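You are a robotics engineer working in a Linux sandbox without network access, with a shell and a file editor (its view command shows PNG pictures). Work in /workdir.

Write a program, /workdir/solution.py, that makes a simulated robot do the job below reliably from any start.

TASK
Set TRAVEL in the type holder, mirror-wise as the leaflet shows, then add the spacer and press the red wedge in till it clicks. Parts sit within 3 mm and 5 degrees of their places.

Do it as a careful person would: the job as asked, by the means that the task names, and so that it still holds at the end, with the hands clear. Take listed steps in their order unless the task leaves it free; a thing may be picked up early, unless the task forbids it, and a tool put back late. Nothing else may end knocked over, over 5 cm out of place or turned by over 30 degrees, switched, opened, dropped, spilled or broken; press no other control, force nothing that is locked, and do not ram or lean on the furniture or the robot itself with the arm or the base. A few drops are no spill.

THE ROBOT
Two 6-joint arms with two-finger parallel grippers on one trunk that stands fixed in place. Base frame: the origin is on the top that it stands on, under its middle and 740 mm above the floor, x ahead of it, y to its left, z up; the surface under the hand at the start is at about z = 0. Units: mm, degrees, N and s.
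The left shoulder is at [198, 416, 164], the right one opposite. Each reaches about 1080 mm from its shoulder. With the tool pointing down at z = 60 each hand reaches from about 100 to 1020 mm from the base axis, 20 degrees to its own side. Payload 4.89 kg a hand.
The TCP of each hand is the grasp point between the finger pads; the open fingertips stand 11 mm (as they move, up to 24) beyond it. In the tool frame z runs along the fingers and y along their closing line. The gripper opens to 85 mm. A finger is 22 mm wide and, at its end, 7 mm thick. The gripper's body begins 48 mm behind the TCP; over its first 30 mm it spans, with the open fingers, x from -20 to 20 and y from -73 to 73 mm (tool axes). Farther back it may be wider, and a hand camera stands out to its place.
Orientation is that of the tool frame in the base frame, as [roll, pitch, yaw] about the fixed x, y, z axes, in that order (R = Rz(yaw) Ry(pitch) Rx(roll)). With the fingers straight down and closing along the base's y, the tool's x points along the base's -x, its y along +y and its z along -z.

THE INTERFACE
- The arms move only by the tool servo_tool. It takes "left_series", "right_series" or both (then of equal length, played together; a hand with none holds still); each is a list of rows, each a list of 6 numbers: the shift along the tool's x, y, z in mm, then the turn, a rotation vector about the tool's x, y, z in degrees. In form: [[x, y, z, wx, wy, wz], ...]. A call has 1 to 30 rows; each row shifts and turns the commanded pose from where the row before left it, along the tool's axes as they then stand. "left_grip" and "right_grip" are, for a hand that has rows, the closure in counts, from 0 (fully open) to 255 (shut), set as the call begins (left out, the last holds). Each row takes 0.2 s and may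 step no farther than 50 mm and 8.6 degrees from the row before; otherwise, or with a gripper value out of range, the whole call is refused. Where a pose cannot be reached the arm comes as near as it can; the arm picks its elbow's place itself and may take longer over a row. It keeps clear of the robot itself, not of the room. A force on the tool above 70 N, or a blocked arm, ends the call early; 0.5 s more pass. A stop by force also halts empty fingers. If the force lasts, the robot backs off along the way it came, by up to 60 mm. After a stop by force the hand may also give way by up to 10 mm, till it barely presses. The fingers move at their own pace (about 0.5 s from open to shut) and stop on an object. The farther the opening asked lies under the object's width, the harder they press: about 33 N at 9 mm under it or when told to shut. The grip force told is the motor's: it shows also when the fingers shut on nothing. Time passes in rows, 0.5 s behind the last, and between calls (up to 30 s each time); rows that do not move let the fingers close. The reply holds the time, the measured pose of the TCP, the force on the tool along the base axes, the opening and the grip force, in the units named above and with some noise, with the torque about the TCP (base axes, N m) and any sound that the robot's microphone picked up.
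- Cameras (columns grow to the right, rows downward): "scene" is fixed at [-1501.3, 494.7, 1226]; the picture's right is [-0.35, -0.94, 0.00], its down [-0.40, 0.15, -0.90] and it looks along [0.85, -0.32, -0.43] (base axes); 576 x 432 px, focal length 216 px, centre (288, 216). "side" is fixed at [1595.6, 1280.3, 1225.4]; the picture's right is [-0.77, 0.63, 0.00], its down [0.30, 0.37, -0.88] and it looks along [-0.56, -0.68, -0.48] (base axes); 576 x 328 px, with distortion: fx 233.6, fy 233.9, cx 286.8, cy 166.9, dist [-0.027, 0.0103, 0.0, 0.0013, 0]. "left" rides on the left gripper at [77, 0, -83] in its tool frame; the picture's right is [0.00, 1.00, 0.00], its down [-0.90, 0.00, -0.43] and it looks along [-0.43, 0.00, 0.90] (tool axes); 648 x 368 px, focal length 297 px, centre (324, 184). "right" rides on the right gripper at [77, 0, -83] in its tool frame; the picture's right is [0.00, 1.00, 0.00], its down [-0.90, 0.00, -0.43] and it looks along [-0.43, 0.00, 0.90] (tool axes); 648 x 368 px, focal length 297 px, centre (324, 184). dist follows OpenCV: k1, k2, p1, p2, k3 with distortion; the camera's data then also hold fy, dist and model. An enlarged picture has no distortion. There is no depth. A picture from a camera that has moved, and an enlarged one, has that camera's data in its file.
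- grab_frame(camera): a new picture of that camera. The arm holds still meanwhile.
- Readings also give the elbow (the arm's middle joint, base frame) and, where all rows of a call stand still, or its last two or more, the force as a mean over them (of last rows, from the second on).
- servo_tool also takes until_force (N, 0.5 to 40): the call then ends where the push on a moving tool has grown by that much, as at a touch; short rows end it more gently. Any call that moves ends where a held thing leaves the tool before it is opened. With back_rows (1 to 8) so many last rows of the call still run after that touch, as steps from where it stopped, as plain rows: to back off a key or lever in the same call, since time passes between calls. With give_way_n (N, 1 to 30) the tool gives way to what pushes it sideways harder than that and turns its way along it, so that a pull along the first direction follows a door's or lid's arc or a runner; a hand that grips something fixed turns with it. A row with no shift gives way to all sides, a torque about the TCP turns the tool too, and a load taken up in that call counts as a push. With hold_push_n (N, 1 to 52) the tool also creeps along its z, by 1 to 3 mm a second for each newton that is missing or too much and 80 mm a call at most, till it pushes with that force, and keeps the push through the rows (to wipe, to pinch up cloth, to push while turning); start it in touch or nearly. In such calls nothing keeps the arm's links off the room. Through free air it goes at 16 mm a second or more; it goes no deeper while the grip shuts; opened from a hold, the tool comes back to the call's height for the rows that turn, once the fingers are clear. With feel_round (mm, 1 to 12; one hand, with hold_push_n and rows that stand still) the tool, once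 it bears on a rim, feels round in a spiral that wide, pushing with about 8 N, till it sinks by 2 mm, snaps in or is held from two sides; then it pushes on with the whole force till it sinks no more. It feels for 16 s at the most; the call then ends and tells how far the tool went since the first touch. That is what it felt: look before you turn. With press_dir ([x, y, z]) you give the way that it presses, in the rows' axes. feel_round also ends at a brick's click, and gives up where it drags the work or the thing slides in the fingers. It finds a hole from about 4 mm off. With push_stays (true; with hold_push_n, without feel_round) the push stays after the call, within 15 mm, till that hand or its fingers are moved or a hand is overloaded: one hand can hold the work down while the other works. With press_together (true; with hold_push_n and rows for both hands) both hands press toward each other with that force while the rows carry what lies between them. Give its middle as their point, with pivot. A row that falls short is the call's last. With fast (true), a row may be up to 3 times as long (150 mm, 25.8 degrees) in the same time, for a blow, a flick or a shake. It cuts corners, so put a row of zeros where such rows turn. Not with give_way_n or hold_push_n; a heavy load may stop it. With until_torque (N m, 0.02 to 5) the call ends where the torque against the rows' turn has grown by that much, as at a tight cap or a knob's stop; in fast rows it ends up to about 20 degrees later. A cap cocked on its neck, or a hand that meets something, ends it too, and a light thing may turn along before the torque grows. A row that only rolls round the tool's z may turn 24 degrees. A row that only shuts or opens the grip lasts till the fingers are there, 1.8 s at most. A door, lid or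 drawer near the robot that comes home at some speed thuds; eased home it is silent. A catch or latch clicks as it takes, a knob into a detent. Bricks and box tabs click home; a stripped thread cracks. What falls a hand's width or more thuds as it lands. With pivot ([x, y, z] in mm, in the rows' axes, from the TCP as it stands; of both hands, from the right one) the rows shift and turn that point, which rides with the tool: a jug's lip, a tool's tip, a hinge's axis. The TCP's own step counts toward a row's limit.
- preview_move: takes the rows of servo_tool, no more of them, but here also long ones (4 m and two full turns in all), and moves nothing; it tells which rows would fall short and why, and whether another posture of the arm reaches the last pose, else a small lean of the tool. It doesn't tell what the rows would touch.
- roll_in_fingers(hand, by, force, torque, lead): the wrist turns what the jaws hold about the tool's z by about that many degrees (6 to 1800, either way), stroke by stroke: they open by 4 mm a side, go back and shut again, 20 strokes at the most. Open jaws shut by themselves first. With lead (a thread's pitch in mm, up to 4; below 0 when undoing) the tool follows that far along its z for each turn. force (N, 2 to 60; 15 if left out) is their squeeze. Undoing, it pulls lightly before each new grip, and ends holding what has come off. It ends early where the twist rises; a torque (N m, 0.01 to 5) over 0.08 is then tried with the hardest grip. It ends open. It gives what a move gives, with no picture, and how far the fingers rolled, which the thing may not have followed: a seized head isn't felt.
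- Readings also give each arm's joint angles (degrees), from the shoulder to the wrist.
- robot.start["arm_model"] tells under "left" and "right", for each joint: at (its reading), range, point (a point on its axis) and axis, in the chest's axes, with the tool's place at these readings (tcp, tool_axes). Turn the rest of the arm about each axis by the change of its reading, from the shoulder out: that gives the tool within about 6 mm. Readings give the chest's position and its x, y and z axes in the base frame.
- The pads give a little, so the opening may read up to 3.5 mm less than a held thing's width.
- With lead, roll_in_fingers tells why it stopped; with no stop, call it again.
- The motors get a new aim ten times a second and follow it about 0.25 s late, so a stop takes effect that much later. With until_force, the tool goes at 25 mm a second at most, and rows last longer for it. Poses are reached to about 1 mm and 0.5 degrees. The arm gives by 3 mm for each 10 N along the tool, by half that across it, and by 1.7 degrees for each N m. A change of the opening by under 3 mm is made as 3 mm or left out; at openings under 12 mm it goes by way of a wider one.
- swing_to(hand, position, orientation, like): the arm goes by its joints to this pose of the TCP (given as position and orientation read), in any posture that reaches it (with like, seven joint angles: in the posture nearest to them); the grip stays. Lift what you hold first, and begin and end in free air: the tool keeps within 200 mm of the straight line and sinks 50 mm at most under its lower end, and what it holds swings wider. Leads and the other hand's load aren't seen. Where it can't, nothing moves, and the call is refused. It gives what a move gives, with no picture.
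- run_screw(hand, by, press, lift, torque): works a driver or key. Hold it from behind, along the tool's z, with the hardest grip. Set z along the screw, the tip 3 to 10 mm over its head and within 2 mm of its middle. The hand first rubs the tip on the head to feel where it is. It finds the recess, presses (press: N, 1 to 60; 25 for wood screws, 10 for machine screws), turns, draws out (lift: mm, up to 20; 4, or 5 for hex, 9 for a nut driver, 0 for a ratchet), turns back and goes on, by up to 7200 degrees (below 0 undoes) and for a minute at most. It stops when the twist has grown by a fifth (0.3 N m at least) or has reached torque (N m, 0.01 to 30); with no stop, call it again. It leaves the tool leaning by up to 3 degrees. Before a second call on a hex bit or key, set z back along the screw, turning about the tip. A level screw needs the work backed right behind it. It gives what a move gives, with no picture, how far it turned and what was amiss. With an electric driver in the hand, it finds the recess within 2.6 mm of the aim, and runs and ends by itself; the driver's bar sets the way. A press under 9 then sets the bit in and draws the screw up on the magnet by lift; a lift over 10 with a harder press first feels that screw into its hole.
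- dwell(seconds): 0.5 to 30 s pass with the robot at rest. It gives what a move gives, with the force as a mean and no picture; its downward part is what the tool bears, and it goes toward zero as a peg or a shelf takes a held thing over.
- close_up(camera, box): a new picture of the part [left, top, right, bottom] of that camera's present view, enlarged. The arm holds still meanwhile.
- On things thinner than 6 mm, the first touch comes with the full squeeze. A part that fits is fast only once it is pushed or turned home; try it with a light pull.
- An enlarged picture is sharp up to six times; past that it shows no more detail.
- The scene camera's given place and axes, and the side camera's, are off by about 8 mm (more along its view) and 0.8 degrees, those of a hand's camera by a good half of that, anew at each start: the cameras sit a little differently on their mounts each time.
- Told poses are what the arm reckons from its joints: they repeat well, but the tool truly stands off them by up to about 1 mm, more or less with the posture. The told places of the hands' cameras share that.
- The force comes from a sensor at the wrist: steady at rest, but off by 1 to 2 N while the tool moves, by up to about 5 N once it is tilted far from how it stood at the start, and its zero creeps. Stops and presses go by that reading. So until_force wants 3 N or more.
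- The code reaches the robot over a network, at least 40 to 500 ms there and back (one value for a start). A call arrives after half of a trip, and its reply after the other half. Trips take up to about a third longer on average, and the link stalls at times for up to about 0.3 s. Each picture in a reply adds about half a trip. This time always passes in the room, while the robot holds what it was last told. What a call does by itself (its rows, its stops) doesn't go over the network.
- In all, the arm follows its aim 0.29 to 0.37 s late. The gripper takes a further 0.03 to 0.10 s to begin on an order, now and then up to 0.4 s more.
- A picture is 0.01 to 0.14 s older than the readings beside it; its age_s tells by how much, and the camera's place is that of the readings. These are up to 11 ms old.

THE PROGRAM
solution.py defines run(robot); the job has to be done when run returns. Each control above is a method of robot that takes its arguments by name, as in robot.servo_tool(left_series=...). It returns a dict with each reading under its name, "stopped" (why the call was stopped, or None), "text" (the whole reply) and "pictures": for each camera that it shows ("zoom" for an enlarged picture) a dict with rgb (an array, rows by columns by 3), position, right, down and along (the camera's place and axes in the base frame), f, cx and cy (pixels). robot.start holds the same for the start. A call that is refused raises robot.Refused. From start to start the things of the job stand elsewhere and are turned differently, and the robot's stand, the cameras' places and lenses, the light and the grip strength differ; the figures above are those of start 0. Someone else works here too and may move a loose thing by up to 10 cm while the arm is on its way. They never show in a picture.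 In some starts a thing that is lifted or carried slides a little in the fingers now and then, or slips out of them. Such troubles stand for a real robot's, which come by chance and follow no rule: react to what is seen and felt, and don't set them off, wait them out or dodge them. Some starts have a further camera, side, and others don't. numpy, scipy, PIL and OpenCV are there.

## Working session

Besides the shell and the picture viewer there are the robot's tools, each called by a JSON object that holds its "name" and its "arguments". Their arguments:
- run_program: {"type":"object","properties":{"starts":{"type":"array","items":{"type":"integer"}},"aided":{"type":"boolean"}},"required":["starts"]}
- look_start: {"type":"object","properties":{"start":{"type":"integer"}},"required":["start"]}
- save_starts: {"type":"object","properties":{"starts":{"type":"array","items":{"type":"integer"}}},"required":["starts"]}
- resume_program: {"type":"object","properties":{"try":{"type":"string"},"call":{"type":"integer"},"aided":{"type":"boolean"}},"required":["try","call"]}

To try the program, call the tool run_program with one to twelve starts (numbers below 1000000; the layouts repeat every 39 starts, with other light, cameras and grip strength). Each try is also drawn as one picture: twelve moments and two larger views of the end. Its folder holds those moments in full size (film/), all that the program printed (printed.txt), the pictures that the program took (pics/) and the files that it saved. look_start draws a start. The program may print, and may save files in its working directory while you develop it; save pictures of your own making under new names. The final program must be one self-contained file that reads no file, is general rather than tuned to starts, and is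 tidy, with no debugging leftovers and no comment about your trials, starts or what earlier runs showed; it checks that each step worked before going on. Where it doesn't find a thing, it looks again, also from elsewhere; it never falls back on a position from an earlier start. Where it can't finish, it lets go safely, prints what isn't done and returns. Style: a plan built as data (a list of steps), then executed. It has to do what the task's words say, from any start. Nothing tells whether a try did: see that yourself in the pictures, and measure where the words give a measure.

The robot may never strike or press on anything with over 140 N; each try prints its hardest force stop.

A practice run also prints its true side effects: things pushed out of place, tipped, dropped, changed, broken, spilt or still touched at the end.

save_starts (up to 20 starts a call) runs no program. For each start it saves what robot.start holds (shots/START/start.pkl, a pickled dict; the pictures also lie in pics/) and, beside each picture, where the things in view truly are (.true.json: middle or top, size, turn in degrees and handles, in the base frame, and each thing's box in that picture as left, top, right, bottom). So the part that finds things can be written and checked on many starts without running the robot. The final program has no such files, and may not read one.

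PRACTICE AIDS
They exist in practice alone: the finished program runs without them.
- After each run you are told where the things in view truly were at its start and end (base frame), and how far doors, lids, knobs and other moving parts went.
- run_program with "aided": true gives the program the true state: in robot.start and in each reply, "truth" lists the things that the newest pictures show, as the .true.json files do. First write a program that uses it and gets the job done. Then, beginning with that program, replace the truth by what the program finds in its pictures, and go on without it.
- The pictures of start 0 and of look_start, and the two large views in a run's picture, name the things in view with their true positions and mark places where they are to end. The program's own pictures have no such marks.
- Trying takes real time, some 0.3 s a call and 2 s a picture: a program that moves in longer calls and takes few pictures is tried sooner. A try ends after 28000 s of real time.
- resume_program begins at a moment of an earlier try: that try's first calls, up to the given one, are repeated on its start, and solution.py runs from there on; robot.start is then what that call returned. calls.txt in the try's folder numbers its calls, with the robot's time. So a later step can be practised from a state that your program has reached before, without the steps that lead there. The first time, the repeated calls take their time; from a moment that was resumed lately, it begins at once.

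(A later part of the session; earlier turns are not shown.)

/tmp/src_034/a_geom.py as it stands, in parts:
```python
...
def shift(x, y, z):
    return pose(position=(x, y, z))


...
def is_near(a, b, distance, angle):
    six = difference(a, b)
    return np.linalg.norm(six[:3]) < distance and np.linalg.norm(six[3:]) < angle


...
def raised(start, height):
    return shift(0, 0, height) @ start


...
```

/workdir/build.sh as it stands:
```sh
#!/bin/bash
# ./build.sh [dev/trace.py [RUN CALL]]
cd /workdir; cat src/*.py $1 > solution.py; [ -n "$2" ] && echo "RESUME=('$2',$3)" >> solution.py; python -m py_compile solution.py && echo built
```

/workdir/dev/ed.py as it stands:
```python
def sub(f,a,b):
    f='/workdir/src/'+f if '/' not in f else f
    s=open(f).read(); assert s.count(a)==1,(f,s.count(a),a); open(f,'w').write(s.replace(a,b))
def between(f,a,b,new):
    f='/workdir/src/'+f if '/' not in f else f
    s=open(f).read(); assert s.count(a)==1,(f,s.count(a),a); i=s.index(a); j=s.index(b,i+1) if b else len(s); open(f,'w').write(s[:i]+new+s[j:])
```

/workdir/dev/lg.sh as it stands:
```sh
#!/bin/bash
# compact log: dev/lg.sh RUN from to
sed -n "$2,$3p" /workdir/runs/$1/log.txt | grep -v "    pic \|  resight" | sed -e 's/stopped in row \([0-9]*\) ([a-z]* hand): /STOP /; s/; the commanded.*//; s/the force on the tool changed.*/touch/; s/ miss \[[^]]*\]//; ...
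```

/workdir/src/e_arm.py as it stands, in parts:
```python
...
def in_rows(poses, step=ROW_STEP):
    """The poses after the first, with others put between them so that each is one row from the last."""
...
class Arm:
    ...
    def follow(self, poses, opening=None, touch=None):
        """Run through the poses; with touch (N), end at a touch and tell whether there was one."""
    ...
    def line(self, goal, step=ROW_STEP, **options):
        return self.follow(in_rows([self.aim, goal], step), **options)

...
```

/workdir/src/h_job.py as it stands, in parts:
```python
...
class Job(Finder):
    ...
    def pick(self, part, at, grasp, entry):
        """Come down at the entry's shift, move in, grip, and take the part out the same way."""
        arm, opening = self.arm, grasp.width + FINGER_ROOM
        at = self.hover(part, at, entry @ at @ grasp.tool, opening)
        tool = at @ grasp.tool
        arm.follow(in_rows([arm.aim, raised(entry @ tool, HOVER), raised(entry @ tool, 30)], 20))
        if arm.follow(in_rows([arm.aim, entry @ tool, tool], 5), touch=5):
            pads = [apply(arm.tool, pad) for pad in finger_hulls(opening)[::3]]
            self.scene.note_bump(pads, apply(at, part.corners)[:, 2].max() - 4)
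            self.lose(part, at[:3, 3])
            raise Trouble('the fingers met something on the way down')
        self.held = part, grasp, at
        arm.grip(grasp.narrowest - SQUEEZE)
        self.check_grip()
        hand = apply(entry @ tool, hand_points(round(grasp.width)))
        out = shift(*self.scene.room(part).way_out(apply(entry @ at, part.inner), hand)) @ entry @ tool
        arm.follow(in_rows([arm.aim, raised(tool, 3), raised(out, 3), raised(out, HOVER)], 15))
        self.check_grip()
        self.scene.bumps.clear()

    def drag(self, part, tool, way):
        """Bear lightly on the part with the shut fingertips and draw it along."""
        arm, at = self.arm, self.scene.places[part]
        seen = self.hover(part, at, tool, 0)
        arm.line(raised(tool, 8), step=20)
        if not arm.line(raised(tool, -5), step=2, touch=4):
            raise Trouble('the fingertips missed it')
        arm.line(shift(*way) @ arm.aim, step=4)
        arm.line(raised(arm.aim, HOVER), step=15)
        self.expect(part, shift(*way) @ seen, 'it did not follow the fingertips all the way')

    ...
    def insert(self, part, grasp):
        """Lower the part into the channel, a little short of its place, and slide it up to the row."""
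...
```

```bash
cd /workdir; grep -v "pic [0-9]" runs/040_start120/log.txt | cut -c1-220 | head -90
```

```text
 401.7 STEP set the wedge call 355
 401.7 advance wedge
 418.7    next_move  -> [right,[138.9 356.5   7.2][90.   0.  14.9],G([13.6 15.7 18.8][-112.1   20.6  130.9] w26 c82),[190.  280.    8.4][90.   0.  14.9],[11.6 -3.1  0. ][0. 0. 0.]]
 418.7 pick wedge [138.9 356.5   7.2][90.   0.  14.9] G([13.6 15.7 18.8][-112.1   20.6  130.9] w26 c82) [11.6 -3.1  0. ][0. 0. 0.]
 428.9      send right 2 open None {'until_force': 10} -> [166.  349.4 171.9][ 179.7  -30.9 -167.3] miss [ 0.5 -0.7  0.7] F [-0.6 -0.4  0.2] w 30.0   
 430.6      send right 12 open None {} -> [168.1 338.5  72.8][179.7 -45.  165.1] miss [ 0.1 -0.3  0.3] F [0.7 0.1 0.9] w 30.0   
 431.4      send right 1 open 33.80141310454908 {} -> [168.2 338.4  72.7][179.7 -45.  165.1] miss [-0.1 -0.3  0.2] F [0.6 0.2 0.8] w 34.0   
 432.3      confirms pic43 wedge Fit([138.7 355.3   7.3][90.   0.  14.9] 0.95 38)  True 
 432.3    resight wedge [138.9 356.5   7.2][90.   0.  14.9] -> True
 433.1      send right 2 open None {} -> [167.9 337.6  52.9][-179.7  -45.1  164.7] miss [ 0.2 -0.   0.4] F [ 0.4 -0.2  0.3] w 34.0   
 434.2      send right 9 open None {'until_force': 5} -> [167.8 337.6  24.5][-179.7  -45.1  164.7] miss [-7.1 -0.  -9.2] F [-0.2 -0.1  1.1] w 34.0  stopped in row 9 (right hand): the force on the tool changed by as much 
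 434.2 lose wedge [138.68 355.29   7.31]
 434.2 TROUBLE set the wedge the fingers met something on the way down
 434.2 STEP recover call 361
 434.2 recover 
 435.2      send right 6 open None {} -> [167.1 337.4 108.8][-179.9  -45.   165.1] miss [-0.3 -0.4  1.2] F [ 0.1 -0.1  0.2] w 34.0   
 435.2 STEP set the wedge call 362
 435.2 advance wedge
 435.2 find wedge [[138.68 355.29   9.86]]
 438.5      send right 29 open None {} -> [164.7 309.7 196.1][-179.9    0.   -59.9] miss [-0.1  0.3  1.3] F [-0.1  0.2 -0.4] w 34.0   
 439.1      send right 1 open 85.0 {} -> [164.7 309.6 195.9][-179.9    0.   -59.9] miss [0.  0.2 1. ] F [-0.3  0.1 -0.5] w 85.2   
 440.9    hints pic44 wedge -> [[0.95,[141.75 345.24   8.43]]]
 440.9 inspect wedge [141.75 345.24   8.43]
 443.3      send right 20 open 85.0 {} -> [176.6 345.3  98.9][180.   15.8   0.3] miss [-0.9 -0.1  0.8] F [ 0.3 -0.7  0.1] w 85.2   
 445.9      send right 12 open 85.0 {} -> [192.7 256.1 173.5][-180.    16.1  -60.1] miss [0.6 0.4 0.6] F [ 0.3 -0.5 -0.3] w 85.2   
 448.7      send right 15 open 85.0 {} -> [ 90.8 256.4 173.9][ 180.    16.2 -119.9] miss [ 0.2 -0.3  0.3] F [ 0.3 -0.3 -0.2] w 85.2   
 452.5      send right 26 open 85.0 {} -> [158.6 315.8 200.2][-180.   -25.6  119.8] miss [-0.4 -0.1 -0. ] F [ 0.2 -0.8 -0.1] w 85.2   
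 455.7      confirms pic47 wedge Fit([138.4 355.9   8.3][90.   0.  15.6] 0.94 269)  True 
 455.7 read_letters pic52
 476.7    next_move  -> [right,[138.4 355.9   8.3][90.   0.  15.6],G([13.5 15.7 19. ][-112.7   21.1  130.7] w26 c84),[430.2 218.8   8.4][ 90.    0.  165.6],[11.6 -3.1  0. ][0. 0. 0.]]
 476.7 pick wedge [138.4 355.9   8.3][90.   0.  15.6] G([13.5 15.7 19. ][-112.7   21.1  130.7] w26 c84) [11.6 -3.1  0. ][0. 0. 0.]
 488.5      send right 17 open 33.80824936139834 {} -> [168.5 337.8  73.4][-179.7  -45.   164.7] miss [-0.7 -0.2  0.1] F [ 0.3 -0.4  0.2] w 34.0   
 489.3      confirms pic54 wedge Fit([139.2 355.5   8.3][90.  -0.  14.5] 0.95 38)  True 
 489.3    resight wedge [138.4 355.9   8.3][90.   0.  15.6] -> True
 490.0      send right 3 open None {} -> [168.4 337.8  54.3][-179.7  -44.9  163.7] miss [0.4 0.4 0. ] F [ 0.5 -1.   0.3] w 34.0   
 491.6      send right 10 open None {'until_force': 5} -> [157.5 340.1  24.4][179.9 -45.2 164.1] miss [-0.1 -0.2 -0.7] F [ 0.6 -0.2  1. ] w 34.0  stopped in row 10 (right hand): the force on the tool changed by as much a
 491.6 lose wedge [139.18 355.48   8.31]
 491.6 TROUBLE set the wedge the fingers met something on the way down
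 491.6 STEP recover call 382
 491.6 recover 
 492.3      send right 6 open None {} -> [158.4 340.7  41.6][179.8 -45.2 164.1] miss [-48.9   0.7  47.6] F [ 0.1 -0.5  0.4] w 34.0   
 492.9      send right 2 open None {} -> [171.6 336.1  55.7][179.8 -45.2 164.1] miss [ 0.2 -0.7  0.2] F [ 0.1 -0.4  0.2] w 34.0   
 493.7      send right 4 open None {} -> [172.  336.1 109.9][179.7 -45.1 164.1] miss [-0.1 -0.3 -0.2] F [ 0.6 -0.5 -0.2] w 34.0   
 493.7 STEP set the wedge call 385
 493.7 advance wedge
 493.7 find wedge [[139.18 355.48   9.86]]
 496.6      send right 22 open None {} -> [165.1 309.9 197.5][180.   -0.2 -60. ] miss [-0.2  0.3 -0.1] F [-0.1 -0.3 -0.6] w 34.0   
 497.2      send right 1 open 85.0 {} -> [165.  309.9 197.5][180.   -0.2 -60.1] miss [-0.2  0.3 -0.1] F [-0.1 -0.1 -0.6] w 85.2   
 498.6    hints pic55 wedge -> [[0.95,[141.86 344.85   8.45]]]
 498.6 inspect wedge [141.86 344.85   8.45]
 500.5      send right 13 open 85.0 {} -> [177.9 345.2  99.4][-179.7   15.8    0.3] miss [ 0.2 -0.3  0. ] F [-0.3 -0.1  0.3] w 85.2   
 503.0      send right 12 open 85.0 {} -> [192.9 256.3 174.3][179.8  16.1 -60. ] miss [-0.1  0.1 -0. ] F [ 0.  -0.8 -0.1] w 85.2   
 505.7      send right 15 open 85.0 {} -> [ 91.1 256.6 174.6][-180.    16.1 -119.9] miss [-0.6 -0.2 -0.2] F [ 0.2 -0.6 -0.8] w 85.2   
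 509.6      send right 26 open 85.0 {} -> [158.7 316.7 199.8][179.9 -25.6 120. ] miss [0.5 0.5 0.8] F [ 0.3 -0.8 -0.6] w 85.2   
 512.9      confirms pic58 wedge Fit([138.2 355.8   8.1][90.   0.  15.8] 0.92 255)  True 
 512.9 read_letters pic63
 533.9    next_move  -> [right,[138.2 355.8   8.1][90.   0.  15.8],G([13.5 15.7 19. ][-112.8   21.2  130.7] w26 c84),[430.3 218.8   8.4][ 90.    0.  165.8],[23.2 -6.2  0. ][0. 0. 0.]]
 533.9 pick wedge [138.2 355.8   8.1][90.   0.  15.8] G([13.5 15.7 19. ][-112.8   21.2  130.7] w26 c84) [23.2 -6.2  0. ][0. 0. 0.]
 545.0      send right 17 open 33.80943986454671 {} -> [179.5 334.8  73. ][-179.8  -45.   164.7] miss [-0.5 -0.2  0.6] F [ 1.  -0.9  0. ] w 34.0   
 545.8      confirms pic65 wedge Fit([138.8 355.9   8.2][90.   0.  15.5] 0.93 47)  True 
 545.8    resight wedge [138.2 355.8   8.1][90.   0.  15.8] -> True
 546.5      send right 3 open None {} -> [179.7 335.2  53.5][-179.7  -44.9  164.7] miss [0.  0.1 0.6] F [ 0.5 -1.1  0.5] w 34.0   
 548.0      send right 11 open None {'until_force': 5} -> [157.1 341.7  24.4][-179.8  -44.9  164.7] miss [ 0.3  0.5 -0.4] F [ 1.1 -0.8  0.7] w 34.0   
 548.8      send right 1 open 1.5 {} -> [157.1 341.8  24.9][-179.9  -45.3  164.8] miss [ 0.6  0.4 -0.6] F [ 0.1 -1.3  2.8] w 25.2   
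 550.4      send right 7 open None {} -> [179.7 334.7  73.1][-180.   -45.2  164.8] miss [-0.4 -0.4  0.8] F [ 0.7 -0.7 -0.4] w 25.2   
 550.4 put_down wedge G([13.5 15.7 19. ][-112.8   21.2  130.7] w26 c84) [430.3 218.8   8.4][ 90.    0.  165.8]
 554.9      send right 25 open None {} -> [421.6 239.4  73.8][180.  -45.  -45.2] miss [0.2 1.  0.6] F [-0.8  0.7 -0.8] w 25.2   
 555.4    held pic66 wedge 0.95 [-1.27  2.33 -1.14  0.08  0.   -0.14]
 556.5      send right 3 open None {} -> [421.  241.7  38.1][-179.9  -44.9  -45.3] miss [ 0.3  0.1 -0.1] F [-1.2  0.6 -1.1] w 25.2   
 558.3      send right 10 open None {'until_force': 4} -> [421.3 241.7  24.6][180.  -45.  -45.2] miss [ 4.4 -0.1 -3.8] F [-0.9  0.6  0.2] w 25.2  stopped in row 10 (right hand): the force on the tool changed by as much a
 558.3 release wedge G([14.7 13.4 20.2][-112.8   21.3  130.8] w26 c84) [430.3 218.8   8.4][ 90.    0.  165.8]
 558.9      send right 1 open 32.80943986454671 {} -> [421.3 241.7  24.5][180.  -45.  -45.2] miss [-0.1  0.   0.1] F [-1.2  0.8 -0.7] w 32.9   
 559.7      send right 4 open None {} -> [421.2 241.7  74.4][180.  -44.9 -45.2] miss [-0.2  0.1  0.1] F [-0.8  0.3 -1.2] w 32.9   
 560.2      confirms pic67 wedge Fit([430.7 218.6   8.5][ 90.    0.  164.3] 0.90 34)  True 
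 560.2    resight wedge [430.3 218.8   8.4][ 90.    0.  165.8] -> True
 560.2 STEP set the wedge call 414
 560.2 advance wedge
 570.1    next_move  -> [right,[430.3 218.8   8.4][ 90.    0.  165.8],G([ 0. 21. 11.][90.  0.  0.] w22 c0),[184.5 289.5   8.4][90.  0. 30.],[0. 0. 0.][0. 0. 0.]]
 570.1 pick wedge [430.3 218.8   8.4][ 90.    0.  165.8] G([ 0. 21. 11.][90.  0.  0.] w22 c0) [0. 0. 0.][0. 0. 0.]
 576.9      send right 24 open 30.0 {} -> [432.4 229.4  78.9][179.8   0.1 166. ] miss [ 0.6 -0.2  0.4] F [-0.1 -0.4 -0.4] w 29.5   
 577.5      confirms pic68 wedge Fit([430.6 218.6   8.3][ 90.    0.  164.1] 0.97 83)  True 
 577.5    resight wedge [430.3 218.8   8.4][ 90.    0.  165.8] -> True
 578.2      send right 3 open None {} -> [433.1 229.   59.8][179.8   0.1 164.3] miss [ 0.4 -0.3 -0.6] F [ 0.  -0.4 -0.4] w 29.5   
 579.3      send right 8 open None {'until_force': 5} -> [433.3 229.3  29.3][179.8   0.1 164.3] miss [ 0.3  0.1 -0.1] F [ 0.1 -0.7 -0.4] w 29.5   
 580.1      send right 1 open 10.0 {} -> [433.4 229.4  29.5][180.   -0.2 164.3] miss [ 0.1  0.2 -0.2] F [ 0.4 -0.5 -0.2] w 21.6   
 581.6      send right 6 open None {} -> [433.6 229.4  79.1][-180.    -0.2  163.8] miss [0.1 0.2 0.1] F [ 0.2 -0.7 -0.7] w 21.6   
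 581.6 put_down wedge G([ 0. 21. 11.][90.  0.  0.] w22 c0) [184.5 289.5   8.4][90.  0. 30.]
 587.0      send right 30 open None {} -> [231.9 278.2 111. ][180.    0.2  -8.7] miss [-0.2 -0.5 -1. ] F [ 0.3 -0.3 -1.1] w 21.6   
 588.8      send right 7 open None {} -> [189.8 279.8  79.9][180.   0.  30.] miss [-0.3  0.1 -0.6] F [ 0.1 -0.6 -0.4] w 21.6   
 589.4    held pic69 wedge 0.91 [ 0.13 -0.98 -0.25  0.    0.    0.46]
```

```bash
cd /workdir; python - <<'E'
import sys; sys.path.insert(0,'dev')
from ed import *
sub('src/h_job.py',"""        if arm.follow(in_rows([arm.aim, entry @ tool, tool], 5), touch=5):
""","""        if arm.follow(in_rows([arm.aim, entry @ tool, tool], 5), touch=5) and not is_near(arm.tool, tool, 1.5, 2):
""")
E
./build.sh dev/trace.py 038_start122 296
```

```text
built
```

{"name": "resume_program", "arguments": {"try": "038_start122", "call": 296, "aided": true}}

```text
start 122: the program ran to its end; ended at 976 s after 156 calls; force stops 0; side effects: none; picture: runs/041_start122/film.png
truly, at the start (base frame, mm): brass letter t type middle [337.0, 424.0, 17.0], turned -105.0 degrees; brass letter r type middle [346.0, 291.0, 17.0], turned 75.0 degrees; brass letter a type middle [420.0, 402.0, 17.0], turned 75.0 degrees; brass letter v type middle [326.0, 383.0, 17.0], turned -105.0 degrees; brass letter e type middle [409.0, 361.0, 17.0], turned -105.0 degrees; brass letter l type middle [379.0, 413.0, 17.0], turned -15.0 degrees; brass letter n type middle [368.0, 372.0, 17.0], turned -105.0 degrees; brass letter p type middle [357.0, 331.0, 17.0], turned -105.0 degrees; type case middle [363.0, 352.0, 6.0], turned -105.0 degrees; brass letter f type middle [399.0, 320.0, 17.0], turned -105.0 degrees; brass letter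 w type middle [316.0, 343.0, 17.0], turned 75.0 degrees; brass letter k type middle [388.0, 280.0, 17.0], turned -15.0 degrees; brass letter y type middle [305.0, 302.0, 17.0], turned -105.0 degrees; foil stamp leaflet middle [418.0, 36.0, 133.0], turned -134.0 degrees
truly, at the end (base frame, mm): brass letter t type middle [219.0, 120.0, 38.0], turned -135.0 degrees; brass letter r type middle [230.0, 131.0, 38.0], turned -135.0 degrees; brass letter a type middle [242.0, 143.0, 38.0], turned -135.0 degrees; brass letter v type middle [254.0, 154.0, 38.0], turned -135.0 degrees; brass letter e type middle [264.0, 165.0, 38.0], turned -135.0 degrees; brass letter l type middle [275.0, 175.0, 38.0], turned -135.0 degrees; steel spacer middle [284.0, 185.0, 36.0], turned -135.0 degrees; red locking wedge middle [294.0, 195.0, 37.0], turned -135.0 degrees; foil stamp leaflet middle [418.0, 36.0, 133.0], turned -134.0 degrees; brass letter y type middle [305.0, 302.0, 17.0], turned -105.0 degrees; brass letter k type middle [388.0, 280.0, 17.0], turned -15.0 degrees; brass letter w type middle [316.0, 343.0, 17.0], turned 75.0 degrees; brass letter p type middle [357.0, 331.0, 17.0], turned -105.0 degrees; brass letter f type middle [399.0, 320.0, 17.0], turned -105.0 degrees; type case middle [363.0, 352.0, 6.0], turned -105.0 degrees; brass letter n type middle [368.0, 372.0, 17.0], turned -105.0 degrees
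set the spacer: it did not follow the fingertips all the way
TRAVEL is set and the wedge has clicked in.
80 pics 649s cpu 73 rss 256
```

```bash
cd /workdir; grep -v "pic [0-9]" runs/041_start122/log.txt | cut -c1-220 | sed -n 15,70p
```

```text
 387.5      send left 21 open 85.0 {} -> [124.6  25.  194.5][ 179.9    0.3 -119.8] miss [-0.4  0.2 -0.5] F [ 0.3 -0.3 -0.2] w 85.1   
 394.0      confirms pic40 spacer Fit([141.3  67.3   6. ][-16.3  90.    0. ] 0.85 120)  True 
 394.0 read_letters pic45
 417.7    next_move  -> [left,[141.5  77.8  35.9][180.   0. 135.],[-24.75  24.75   0.  ]]
 417.7 drag spacer [141.5  77.8  35.9][180.   0. 135.] [-24.75  24.75   0.  ]
 431.8      send left 21 open 0 {} -> [141.9  77.7  86.1][180.   -0.1 135. ] miss [-0.3  0.2 -0.2] F [ 0.3 -0.4 -0.1] w 0.0   
 432.6      confirms pic47 spacer Fit([160.   72.4   6.1][ 16.1 -90.    0. ] 0.93 58)  True 
 432.6    resight spacer [160.5  72.9   6. ][ 16.3 -90.    0. ] -> True
 433.5      send left 3 open None {} -> [142.   77.8  44.3][180.   -0.2 135.1] miss [-0.3  0.4 -0.4] F [ 0.5 -0.1  0. ] w 0.0   
 434.7      send left 7 open None {'until_force': 4} -> [142.   77.3  36.1][180.   -0.1 135.1] miss [-0.7  0.  -5.2] F [ 1.  -0.6  0.6] w 0.0  stopped in row 7 (left hand): the force on the tool changed by as much as was
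 436.5      send left 9 open None {} -> [117.2 102.3  36. ][180.   -0.1 135.1] miss [0.2 0.1 0.1] F [ 0.8 -0.1 -0.2] w 0.0   
 437.5      send left 4 open None {} -> [117.1 102.3  86. ][180.   -0.1 135.1] miss [0.2 0.  0.1] F [ 0.8 -0.2 -0.8] w 0.0   
 438.0      confirms pic48 spacer Fit([141.7  92.    6.1][ 31.1 -90.    0. ] 0.00 -54)  False 
 438.0    resight spacer [135.3  97.1   6.1][ 16.1 -90.    0. ] -> False
 438.0 lose spacer [135.26  97.15   6.06]
 438.0 TROUBLE set the spacer it did not follow the fingertips all the way
 438.0 STEP recover call 325
 438.0 recover 
 438.8      send left 2 open None {} -> [116.7 102.7 110.3][180.   -0.1 135.1] miss [0.7 0.  0.2] F [ 0.8 -0.3 -0.5] w 0.0   
 438.8 STEP set the spacer call 326
 438.8 advance spacer
 438.8 find spacer [[135.26  97.15  10.48]]
 442.7      send left 27 open None {} -> [188.   97.2 198.2][179.6  -0.1  -0.2] miss [ 0.1 -0.1 -0.2] F [ 0.9 -0.5 -0.4] w 0.0   
 443.5      send left 1 open 85.0 {} -> [187.9  97.2 198.2][179.6  -0.2  -0.2] miss [-0.  -0.  -0.1] F [ 0.8 -0.6 -0.2] w 85.1   
 444.7    hints pic49 spacer -> [[0.94,[147.22  73.84   6.47]]]
 444.7 inspect spacer [147.22  73.84   6.47]
 445.8      send left 5 open 85.0 {} -> [156.1  74.1 103.7][-179.8    0.1   -0.2] miss [-0.5 -0.3  0.1] F [ 1.  -0.1  0.1] w 85.1   
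 448.8      send left 17 open 85.0 {} -> [147.  126.6 193.9][179.9   0.1  90.2] miss [ 0.1 -0.2  0.1] F [ 0.7 -0.8 -0.4] w 85.1   
 452.0      send left 17 open 85.0 {} -> [ 58.5 125.  172.3][-179.9   15.7  150.3] miss [ 0.1 -0.1 -0.1] F [ 0.6 -0.6  0.2] w 85.1   
 455.5      send left 21 open 85.0 {} -> [121.2  28.4 193.6][ 179.8    0.  -120. ] miss [-0.3 -0.2  0.4] F [ 0.9 -0.5  0.1] w 85.1   
 458.0      confirms pic52 spacer Fit([137.4  71.    6.1][-16.4  90.    0. ] 0.86 181)  True 
 458.1 read_letters pic57
 483.0    next_move  -> [left,[156.6  76.7   6.1][ 16.4 -90.    0. ],G([20.3 12.5 21.9][111.9  38.7 -57.2] w26 c112),[147.6 256.8   6.5][106.4 -90.    0. ],[0. 0. 0.][0. 0. 0.]]
 483.0 pick spacer [156.6  76.7   6.1][ 16.4 -90.    0. ] G([20.3 12.5 21.9][111.9  38.7 -57.2] w26 c112) [0. 0. 0.][0. 0. 0.]
 497.1      send left 30 open 34.2072857542811 {} -> [128.1  62.2 219.9][163.7   1.4  65.1] miss [ 0.1 -0.2  0. ] F [ 0.2 -0.9 -0.3] w 34.6   
 499.5      send left 20 open 34.2072857542811 {} -> [131.6  82.3  76.7][-179.9  -24.8  -29.9] miss [-0.2  0.4 -0.4] F [ 0.3 -1.   0.3] w 34.6   
 500.2      confirms pic59 spacer Fit([157.5  76.3   6. ][ 17. -90.   0.] 1.00 31)  True 
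 500.2    resight spacer [156.6  76.7   6.1][ 16.4 -90.    0. ] -> True
 501.0      send left 3 open None {} -> [132.8  82.   56.1][-179.9  -25.1  -29.6] miss [-0.3 -0.   0.1] F [ 0.2 -1.1  0.2] w 34.6   
 502.1      send left 7 open None {'until_force': 5} -> [132.5  82.1  25.9][-179.8  -25.1  -29.6] miss [-0.7  0.   0.2] F [ 0.5 -1.5  0.3] w 34.6   
 502.9      send left 1 open 0.0 {} -> [132.3  82.1  26.3][-179.9  -25.2  -29.6] miss [-0.4  0.1 -0.3] F [ 0.2 -1.4  1.4] w 26.1   
 504.7      send left 6 open None {} -> [125.2  90.5  75.9][-179.8  -25.1  -29.6] miss [ 0.3 -0.5  0.6] F [ 0.1 -1.1 -0.5] w 26.1   
 504.7 put_down spacer G([20.3 12.5 21.9][111.9  38.7 -57.2] w26 c112) [147.6 256.8   6.5][106.4 -90.    0. ]
 507.9      send left 16 open None {} -> [141.8 232.3  76.8][-179.9  -24.9   60.1] miss [ 0. -0.  0.] F [ 1.5 -1.2 -2.5] w 26.1   
 508.5    held pic60 spacer 1.00 [-1.04 -0.16 -1.13 -0.    0.23 -0.24]
 509.7      send left 3 open None {} -> [142.2 231.7  42.7][-179.9  -24.8   60. ] miss [-0.3 -0.1 -0. ] F [ 1.3 -1.6 -2.3] w 26.1   
 511.9      send left 10 open None {'until_force': 4} -> [142.8 231.3  26.7][-179.9  -24.8   60. ] miss [ 0.9  0.6 -2.8] F [ 1.5 -1.7 -1.9] w 26.1  stopped in row 10 (left hand): the force on the tool changed by as much 
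 511.9 release spacer G([20.3 12.  22.4][111.9  38.7 -57.2] w26 c112) [147.6 256.8   6.5][106.4 -90.    0. ]
 512.6      send left 1 open 33.2072857542811 {} -> [142.7 231.3  26.7][-179.9  -24.9   60. ] miss [-0.  -0.1 -0. ] F [ 1.2 -1.6 -2.2] w 33.7   
 513.4      send left 4 open None {} -> [142.4 231.6  76.4][-179.9  -24.8   60. ] miss [-0.1 -0.5  0.3] F [ 1.2 -1.3 -2.6] w 33.7   
 514.0      confirms pic61 spacer Fit([148.3 257.1   6.4][106. -90.   0.] 1.00 48)  True 
 514.0    resight spacer [147.6 256.8   6.5][106.4 -90.    0. ] -> True
 514.0 STEP set the spacer call 356
 514.0 advance spacer
 514.2    next_move  -> [left,[147.6 256.8   6.5][106.4 -90.    0. ],G([19.6  0.  29.6][180.  45.   0.] w17 c55),[110.  170.    0.5][  0.   0. -90.],[0. 0. 0.][0. 0. 0.]]
 514.2 pick spacer [147.6 256.8   6.5][106.4 -90.    0. ] G([19.6  0.  29.6][180.  45.   0.] w17 c55) [0. 0. 0.][0. 0. 0.]
```

```bash
cd /workdir; python - <<'E'
import sys; sys.path.insert(0,'dev')
from ed import *
sub('src/h_job.py',"""        arm.line(shift(*way) @ arm.aim, step=4)
""","""        bearing = raised(arm.aim, -1.5)
        arm.follow(in_rows([arm.aim, bearing, shift(*way) @ bearing], 4))
""")
E
./build.sh dev/trace.py 038_start122 296
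```

```text
built
```

{"name": "resume_program", "arguments": {"try": "038_start122", "call": 296, "aided": true}}

```text
start 122: the program ran to its end; ended at 1050 s after 211 calls; force stops 0; side effects: none; picture: runs/042_start122/film.png
truly, at the start (base frame, mm): brass letter t type middle [337.0, 424.0, 17.0], turned -105.0 degrees; brass letter r type middle [346.0, 291.0, 17.0], turned 75.0 degrees; brass letter a type middle [420.0, 402.0, 17.0], turned 75.0 degrees; brass letter v type middle [326.0, 383.0, 17.0], turned -105.0 degrees; brass letter e type middle [409.0, 361.0, 17.0], turned -105.0 degrees; brass letter l type middle [379.0, 413.0, 17.0], turned -15.0 degrees; brass letter n type middle [368.0, 372.0, 17.0], turned -105.0 degrees; brass letter p type middle [357.0, 331.0, 17.0], turned -105.0 degrees; type case middle [363.0, 352.0, 6.0], turned -105.0 degrees; brass letter f type middle [399.0, 320.0, 17.0], turned -105.0 degrees; brass letter w type middle [316.0, 343.0, 17.0], turned 75.0 degrees; brass letter k type middle [388.0, 280.0, 17.0], turned -15.0 degrees; brass letter y type middle [305.0, 302.0, 17.0], turned -105.0 degrees; foil stamp leaflet middle [418.0, 36.0, 133.0], turned -134.0 degrees
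truly, at the end (base frame, mm): brass letter t type middle [219.0, 120.0, 38.0], turned -135.0 degrees; brass letter r type middle [230.0, 131.0, 38.0], turned -135.0 degrees; brass letter a type middle [242.0, 143.0, 38.0], turned -135.0 degrees; brass letter v type middle [254.0, 154.0, 38.0], turned -135.0 degrees; brass letter e type middle [264.0, 165.0, 38.0], turned -135.0 degrees; brass letter l type middle [275.0, 175.0, 38.0], turned -135.0 degrees; steel spacer middle [284.0, 185.0, 36.0], turned -135.0 degrees; red locking wedge middle [294.0, 195.0, 37.0], turned -136.0 degrees; foil stamp leaflet middle [418.0, 36.0, 133.0], turned -134.0 degrees; brass letter y type middle [305.0, 302.0, 17.0], turned -105.0 degrees; brass letter k type middle [388.0, 280.0, 17.0], turned -15.0 degrees; brass letter w type middle [316.0, 343.0, 17.0], turned 75.0 degrees; brass letter p type middle [357.0, 331.0, 17.0], turned -105.0 degrees; brass letter f type middle [399.0, 320.0, 17.0], turned -105.0 degrees; type case middle [363.0, 352.0, 6.0], turned -105.0 degrees; brass letter n type middle [368.0, 372.0, 17.0], turned -105.0 degrees
set the spacer: stopped in row 5 (left hand): the held thing left the tool; the commanded pose is now the measured one
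set the wedge: stopped in row 19 (left hand): the held thing left the tool; the commanded pose is now the measured one
TRAVEL is set and the wedge has clicked in.
97 pics 353s cpu 59 rss 266
```

```bash
cd /workdir; grep -v "pic [0-9]" runs/042_start122/log.txt | cut -c1-200 | sed -n 17,34p; bash dev/lg.sh 037_start115 950 1010 | cut -c1-200 | head -70
```

```text
  54.0 read_letters pic45
  79.1    next_move  -> [left,[143.2  78.7  36.2][180.   0. 135.],[-24.75  24.75   0.  ]]
  79.1 drag spacer [143.2  78.7  36.2][180.   0. 135.] [-24.75  24.75   0.  ]
  94.9      send left 21 open 0 {} -> [143.2  78.9  85.8][-179.9   -0.1  135.2] miss [0.1 0.1 0.4] F [ 0.5 -0.6  0. ] w 0.0   
  95.7      confirms pic47 spacer Fit([159.9  72.6   6.4][-178.3   88.9   18.7] 0.88 43)  True 
  95.7    resight spacer [160.6  73.    6.3][-178.3   88.9   18.3] -> True
  96.6      send left 3 open None {} -> [142.8  78.8  43.7][-179.9   -0.2  135.2] miss [ 0.4 -0.3  0.5] F [ 0.7 -0.3  0.1] w 0.0   
  98.1      send left 7 open None {'until_force': 4} -> [142.8  78.3  36. ][-179.9   -0.2  135.2] miss [ 0.  -0.6 -4.8] F [ 0.2 -0.4  0.5] w 0.0  stopped in row 7 (left hand): the force on the tool ch
 100.6      send left 10 open None {} -> [118.9 102.9  35.9][-179.9    0.2  135.2] miss [-0.7  0.5 -1.4] F [ 2.6 -1.8  5.3] w 0.0   
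 101.7      send left 4 open None {} -> [118.1 103.3  84.6][-179.9    0.   135.2] miss [0.4 0.  0.5] F [ 0.5 -0.2 -0.4] w 0.0   
 102.3      confirms pic48 spacer Fit([135.5  97.5   6.4][-178.3   88.9   18.9] 0.88 50)  True 
 102.3    resight spacer [135.1  97.3   6.4][-178.3   88.9   18.7] -> True
 102.3 STEP set the spacer call 325
 102.3 advance spacer
 104.2    next_move  -> [left,[135.5  97.5   6.4][-178.3   88.9   18.9],G([-21.1   0.   10. ][-90.   0. -90.] w20 c0),[ 60.  130.    6.5][-180.   90.    0.],[0. 0. 0.][0. 0. 0.]]
 104.2 pick spacer [135.5  97.5   6.4][-178.3   88.9   18.9] G([-21.1   0.   10. ][-90.   0. -90.] w20 c0) [0. 0. 0.][0. 0. 0.]
 106.7      send left 7 open None {} -> [125.9  95.1  76.8][178.8  -0.1 106.9] miss [0.5 0.5 0.5] F [ 0.3  0.2 -0.1] w 0.0   
 107.4      send left 1 open 28.0 {} -> [125.9  95.1  76.8][178.8  -0.1 106.9] miss [0.3 0.3 0.3] F [ 0.8  0.2 -0.1] w 28.1   
1066.8 send left 30 -> [-308.6 674.4 372.6][179.9 -0.3 -20.2] F [-0.6 0.5 0 ] w 85.2 
1067.7 send left 3 -> [-335.1 650.5 379.7][-179.8 -0.1 -22.1] F [-0.3 0.5 -0.1] w 85.2 
1067.7 pick L [168.2 395.2 8.4][-88.3 0.2 8.7] G([11.4 -24.9 10 ][-87.9 8.6 24.8] w26 c177)
1071.8 send right 30 -> [171 292.4 147.8][169.1 10.8 -65.2] F [0.6 1.3 0 ] w 21.2 
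1073.6 send right 13 -> [179.9 405.8 92.7][179.9 25.1 -0.4] F [0 1.5 0.3] w 21.2 
1073.6 TROUBLE set the L the arm cannot get there
1073.6 STEP recover call 526
1073.6 recover 
1074.5 send right 2 -> [179.8 405.9 110.2][179.9 25 -0.4] F [0.2 1.7 -0.6] w 21.2 
1074.5 STEP set the L call 527
1074.5 advance L
1157.3 next_move -> [right,[168.2 395.2 8.4][-88.3 0.2 8.7],G([8.6 -18.8 12.5][-94.3 -5 25.1] w26 c180),[342.3 451.1 8.7][-88.3 0.2 158.7]]
1157.3 pick L [168.2 395.2 8.4][-88.3 0.2 8.7] G([8.6 -18.8 12.5][-94.3 -5 25.1] w26 c180)
1172.3 send right 5 -> [177.6 407.9 94.1][180 25 7.3] F [0.5 1.4 -0.2] w 21.2 
1173.0 send right 2 -> [180.1 405.4 110.2][179.9 25 0 ] F [0.1 1.4 -0.9] w 21.2 
1177.5 send right 20 -> [175.2 408.8 96.6][179.9 24.8 15 ] F [0.4 1.4 -1.3] w 21.2 
1177.5 TROUBLE set the L the arm cannot get there
1177.5 STEP recover call 530
1177.5 recover 
1178.0 send right 1 -> [175.2 408.8 110.6][180 24.8 15 ] F [-0.2 0.7 -0.4] w 21.2 
1178.0 STEP set the L call 531
1178.0 advance L
1291.7 next_move -> [right,[168.2 395.2 8.4][-88.3 0.2 8.7],G([3.3 -24.6 10.3][-81.2 22.1 26.2] w28 c152),[336.7 451.7 8.7][-88.3 0.2 -171.3]]
1291.7 pick L [168.2 395.2 8.4][-88.3 0.2 8.7] G([3.3 -24.6 10.3][-81.2 22.1 26.2] w28 c152)
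1310.0 send right 28 -> [169.5 404.8 95 ][-179.9 24.9 -15 ] F [0.7 1.8 -0.5] w 21.2 
1310.0 TROUBLE set the L the arm cannot get there
1310.0 STEP recover call 532
1310.0 recover 
1310.9 send right 2 -> [169.9 404.8 110.2][-179.9 24.9 -15 ] F [0.6 2.2 -0.8] w 21.2 
1310.9 STEP set the L call 533
1310.9 advance L
1467.6 next_move -> [right,[168.2 395.2 8.4][-88.3 0.2 8.7],G([1.7 -21.6 10.2][-73.1 35.4 29.6] w28 c122),[340 430 8.7][-88.3 0.2 8.7]]
1467.6 pick L [168.2 395.2 8.4][-88.3 0.2 8.7] G([1.7 -21.6 10.2][-73.1 35.4 29.6] w28 c122)
1483.9 send right 7 -> [186 388.7 117.4][180 24.6 -26.9] F [0.7 2 -0.8] w 21.2 
1485.3 send right 2 {'uf': 10} -> [168.4 404.9 96.3][179.9 25.1 -29.8] F [0.5 2.4 -0.5] w 21.2 
1485.3 TROUBLE set the L the arm cannot get there
1485.3 STEP recover call 535
1485.3 recover 
1485.9 send right 1 -> [168.5 404.5 110.2][179.9 25.1 -29.8] F [0.6 1.9 -0.8] w 21.2 
1485.9 STEP set the L call 536
1485.9 advance L
1647.3 next_move -> [right,[168.2 395.2 8.4][-88.3 0.2 8.7],G([2.3 -21.7 11.3][-87.9 8.6 24.8] w26 c182),[336.7 451.7 8.7][-88.3 0.2 -171.3]]
1647.3 pick L [168.2 395.2 8.4][-88.3 0.2 8.7] G([2.3 -21.7 11.3][-87.9 8.6 24.8] w26 c182)
1660.2 send right 1 {'uf': 10} -> [168.5 404.5 110 ][179.9 25.1 -29.8] F [0.7 1.7 -0.7] w 21.2 
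1663.0 send right 28 -> [168.9 406.3 97.5][179.8 24.9 -0.5] F [0.6 2.1 -0.2] w 21.2 
1663.0 TROUBLE set the L the arm cannot get there
1663.0 STEP recover call 538
1663.0 recover 
1663.5 send right 1 -> [169.1 406.1 109.8][179.8 24.9 -0.5] F [0.2 2 -0.8] w 21.2 
1663.5 STEP set the L call 539
1663.5 advance L
1811.7 next_move -> [right,[168.2 395.2 8.4][-88.3 0.2 8.7],G([11.4 -21.6 9.9][-85.1 7.4 45 ] w26 c192),[328.1 444.9 8.7][-88.3 0.2 -111.3]]
1811.7 pick L [168.2 395.2 8.4][-88.3 0.2 8.7] G([11.4 -21.6 9.9][-85.1 7.4 45 ] w26 c192)
1825.3 send right 17 -> [178.1 405.9 145 ][-179.8 45 0.6] F [0.6 3.7 -1.1] w 21.2 
1826.5 send right 2 {'uf': 10} -> [178 405.4 92.5][-179.8 45.1 0.1] F [0.3 2.8 -0.4] w 21.2 
1826.5 TROUBLE set the L the arm cannot get there
1826.5 STEP recover call 541
1826.5 recover 
1827.0 send right 2 -> [178 405.7 110.4][-179.8 45.1 0.1] F [0.2 2.8 -1 ] w 21.2 
1827.0 STEP set the L call 542
1827.0 advance L
```

```bash
cd /workdir; ./build.sh dev/trace.py 037_start115 527
```

```text
built
```

{"name": "resume_program", "arguments": {"try": "037_start115", "call": 527, "aided": true}}

```text
start 115: the program ran to its end; ended at 2603 s after 338 calls; force stops 0; side effects: none; picture: runs/043_start115/film.png
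truly, at the start (base frame, mm): brass letter t type middle [244.0, 727.0, 17.0], turned -123.0 degrees; brass letter r type middle [212.0, 598.0, 17.0], turned 57.0 degrees; brass letter a type middle [316.0, 681.0, 17.0], turned 57.0 degrees; brass letter v type middle [221.0, 692.0, 17.0], turned -123.0 degrees; brass letter e type middle [294.0, 645.0, 17.0], turned -123.0 degrees; brass letter l type middle [280.0, 704.0, 17.0], turned -33.0 degrees; steel spacer middle [276.0, 349.0, 10.0], turned -131.0 degrees; passport cover middle [310.0, 135.0, 5.0], turned -94.0 degrees; foil order slip middle [435.0, 130.0, 0.0], turned -96.0 degrees; wooden palm middle [320.0, -113.0, 57.0], turned -90.0 degrees; palm block middle [320.0, -118.0, 15.0], turned -90.0 degrees; brass letter n type middle [257.0, 669.0, 17.0], turned -123.0 degrees; finger block middle [185.0, -85.0, 10.0], turned -90.0 degrees; type case middle [246.0, 651.0, 6.0], turned -123.0 degrees; brass letter w type middle [199.0, 656.0, 17.0], turned 57.0 degrees; brass letter p type middle [235.0, 633.0, 17.0], turned -123.0 degrees
truly, at the end (base frame, mm): brass letter t type middle [220.0, 390.0, 38.0], turned -90.0 degrees; brass letter r type middle [220.0, 406.0, 38.0], turned -90.0 degrees; brass letter a type middle [220.0, 422.0, 38.0], turned -90.0 degrees; brass letter v type middle [220.0, 438.0, 38.0], turned -90.0 degrees; brass letter e type middle [220.0, 454.0, 38.0], turned -90.0 degrees; brass letter l type middle [220.0, 468.0, 38.0], turned -90.0 degrees; steel spacer middle [220.0, 481.0, 36.0], turned -90.0 degrees; red locking wedge middle [220.0, 496.0, 37.0], turned -90.0 degrees; brass letter k type middle [249.0, 575.0, 17.0], turned -33.0 degrees; foil stamp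 leaflet middle [495.0, 439.0, 133.0], turned -89.0 degrees; brass letter f type middle [271.0, 610.0, 17.0], turned -123.0 degrees; brass letter p type middle [235.0, 633.0, 17.0], turned -123.0 degrees; brass letter y type middle [176.0, 621.0, 17.0], turned -123.0 degrees; brass letter w type middle [199.0, 656.0, 17.0], turned 57.0 degrees; type case middle [246.0, 651.0, 6.0], turned -123.0 degrees; brass letter n type middle [257.0, 669.0, 17.0], turned -123.0 degrees
set the L: the arm cannot get there
set the L: the arm cannot get there
set the L: the arm cannot get there
set the L: the arm cannot get there
set the L: the arm cannot get there
set the L: the arm fell short of its aim
set the L: the arm cannot get there
set the L: the arm cannot get there
set the L: the arm cannot get there
set the L: the arm cannot get there
set the L: the arm cannot get there
set the L: the arm cannot get there
set the L: no grip will take it to its place
set the L: the arm fell short of its aim
set the L: it has shifted
set the L: it did not stay as it was put
set the wedge: stopped in row 9 (left hand): the held thing left the tool; the commanded pose is now the measured one
TRAVEL is set and the wedge has clicked in.
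142 pics 2468s cpu 1850 rss 358
```

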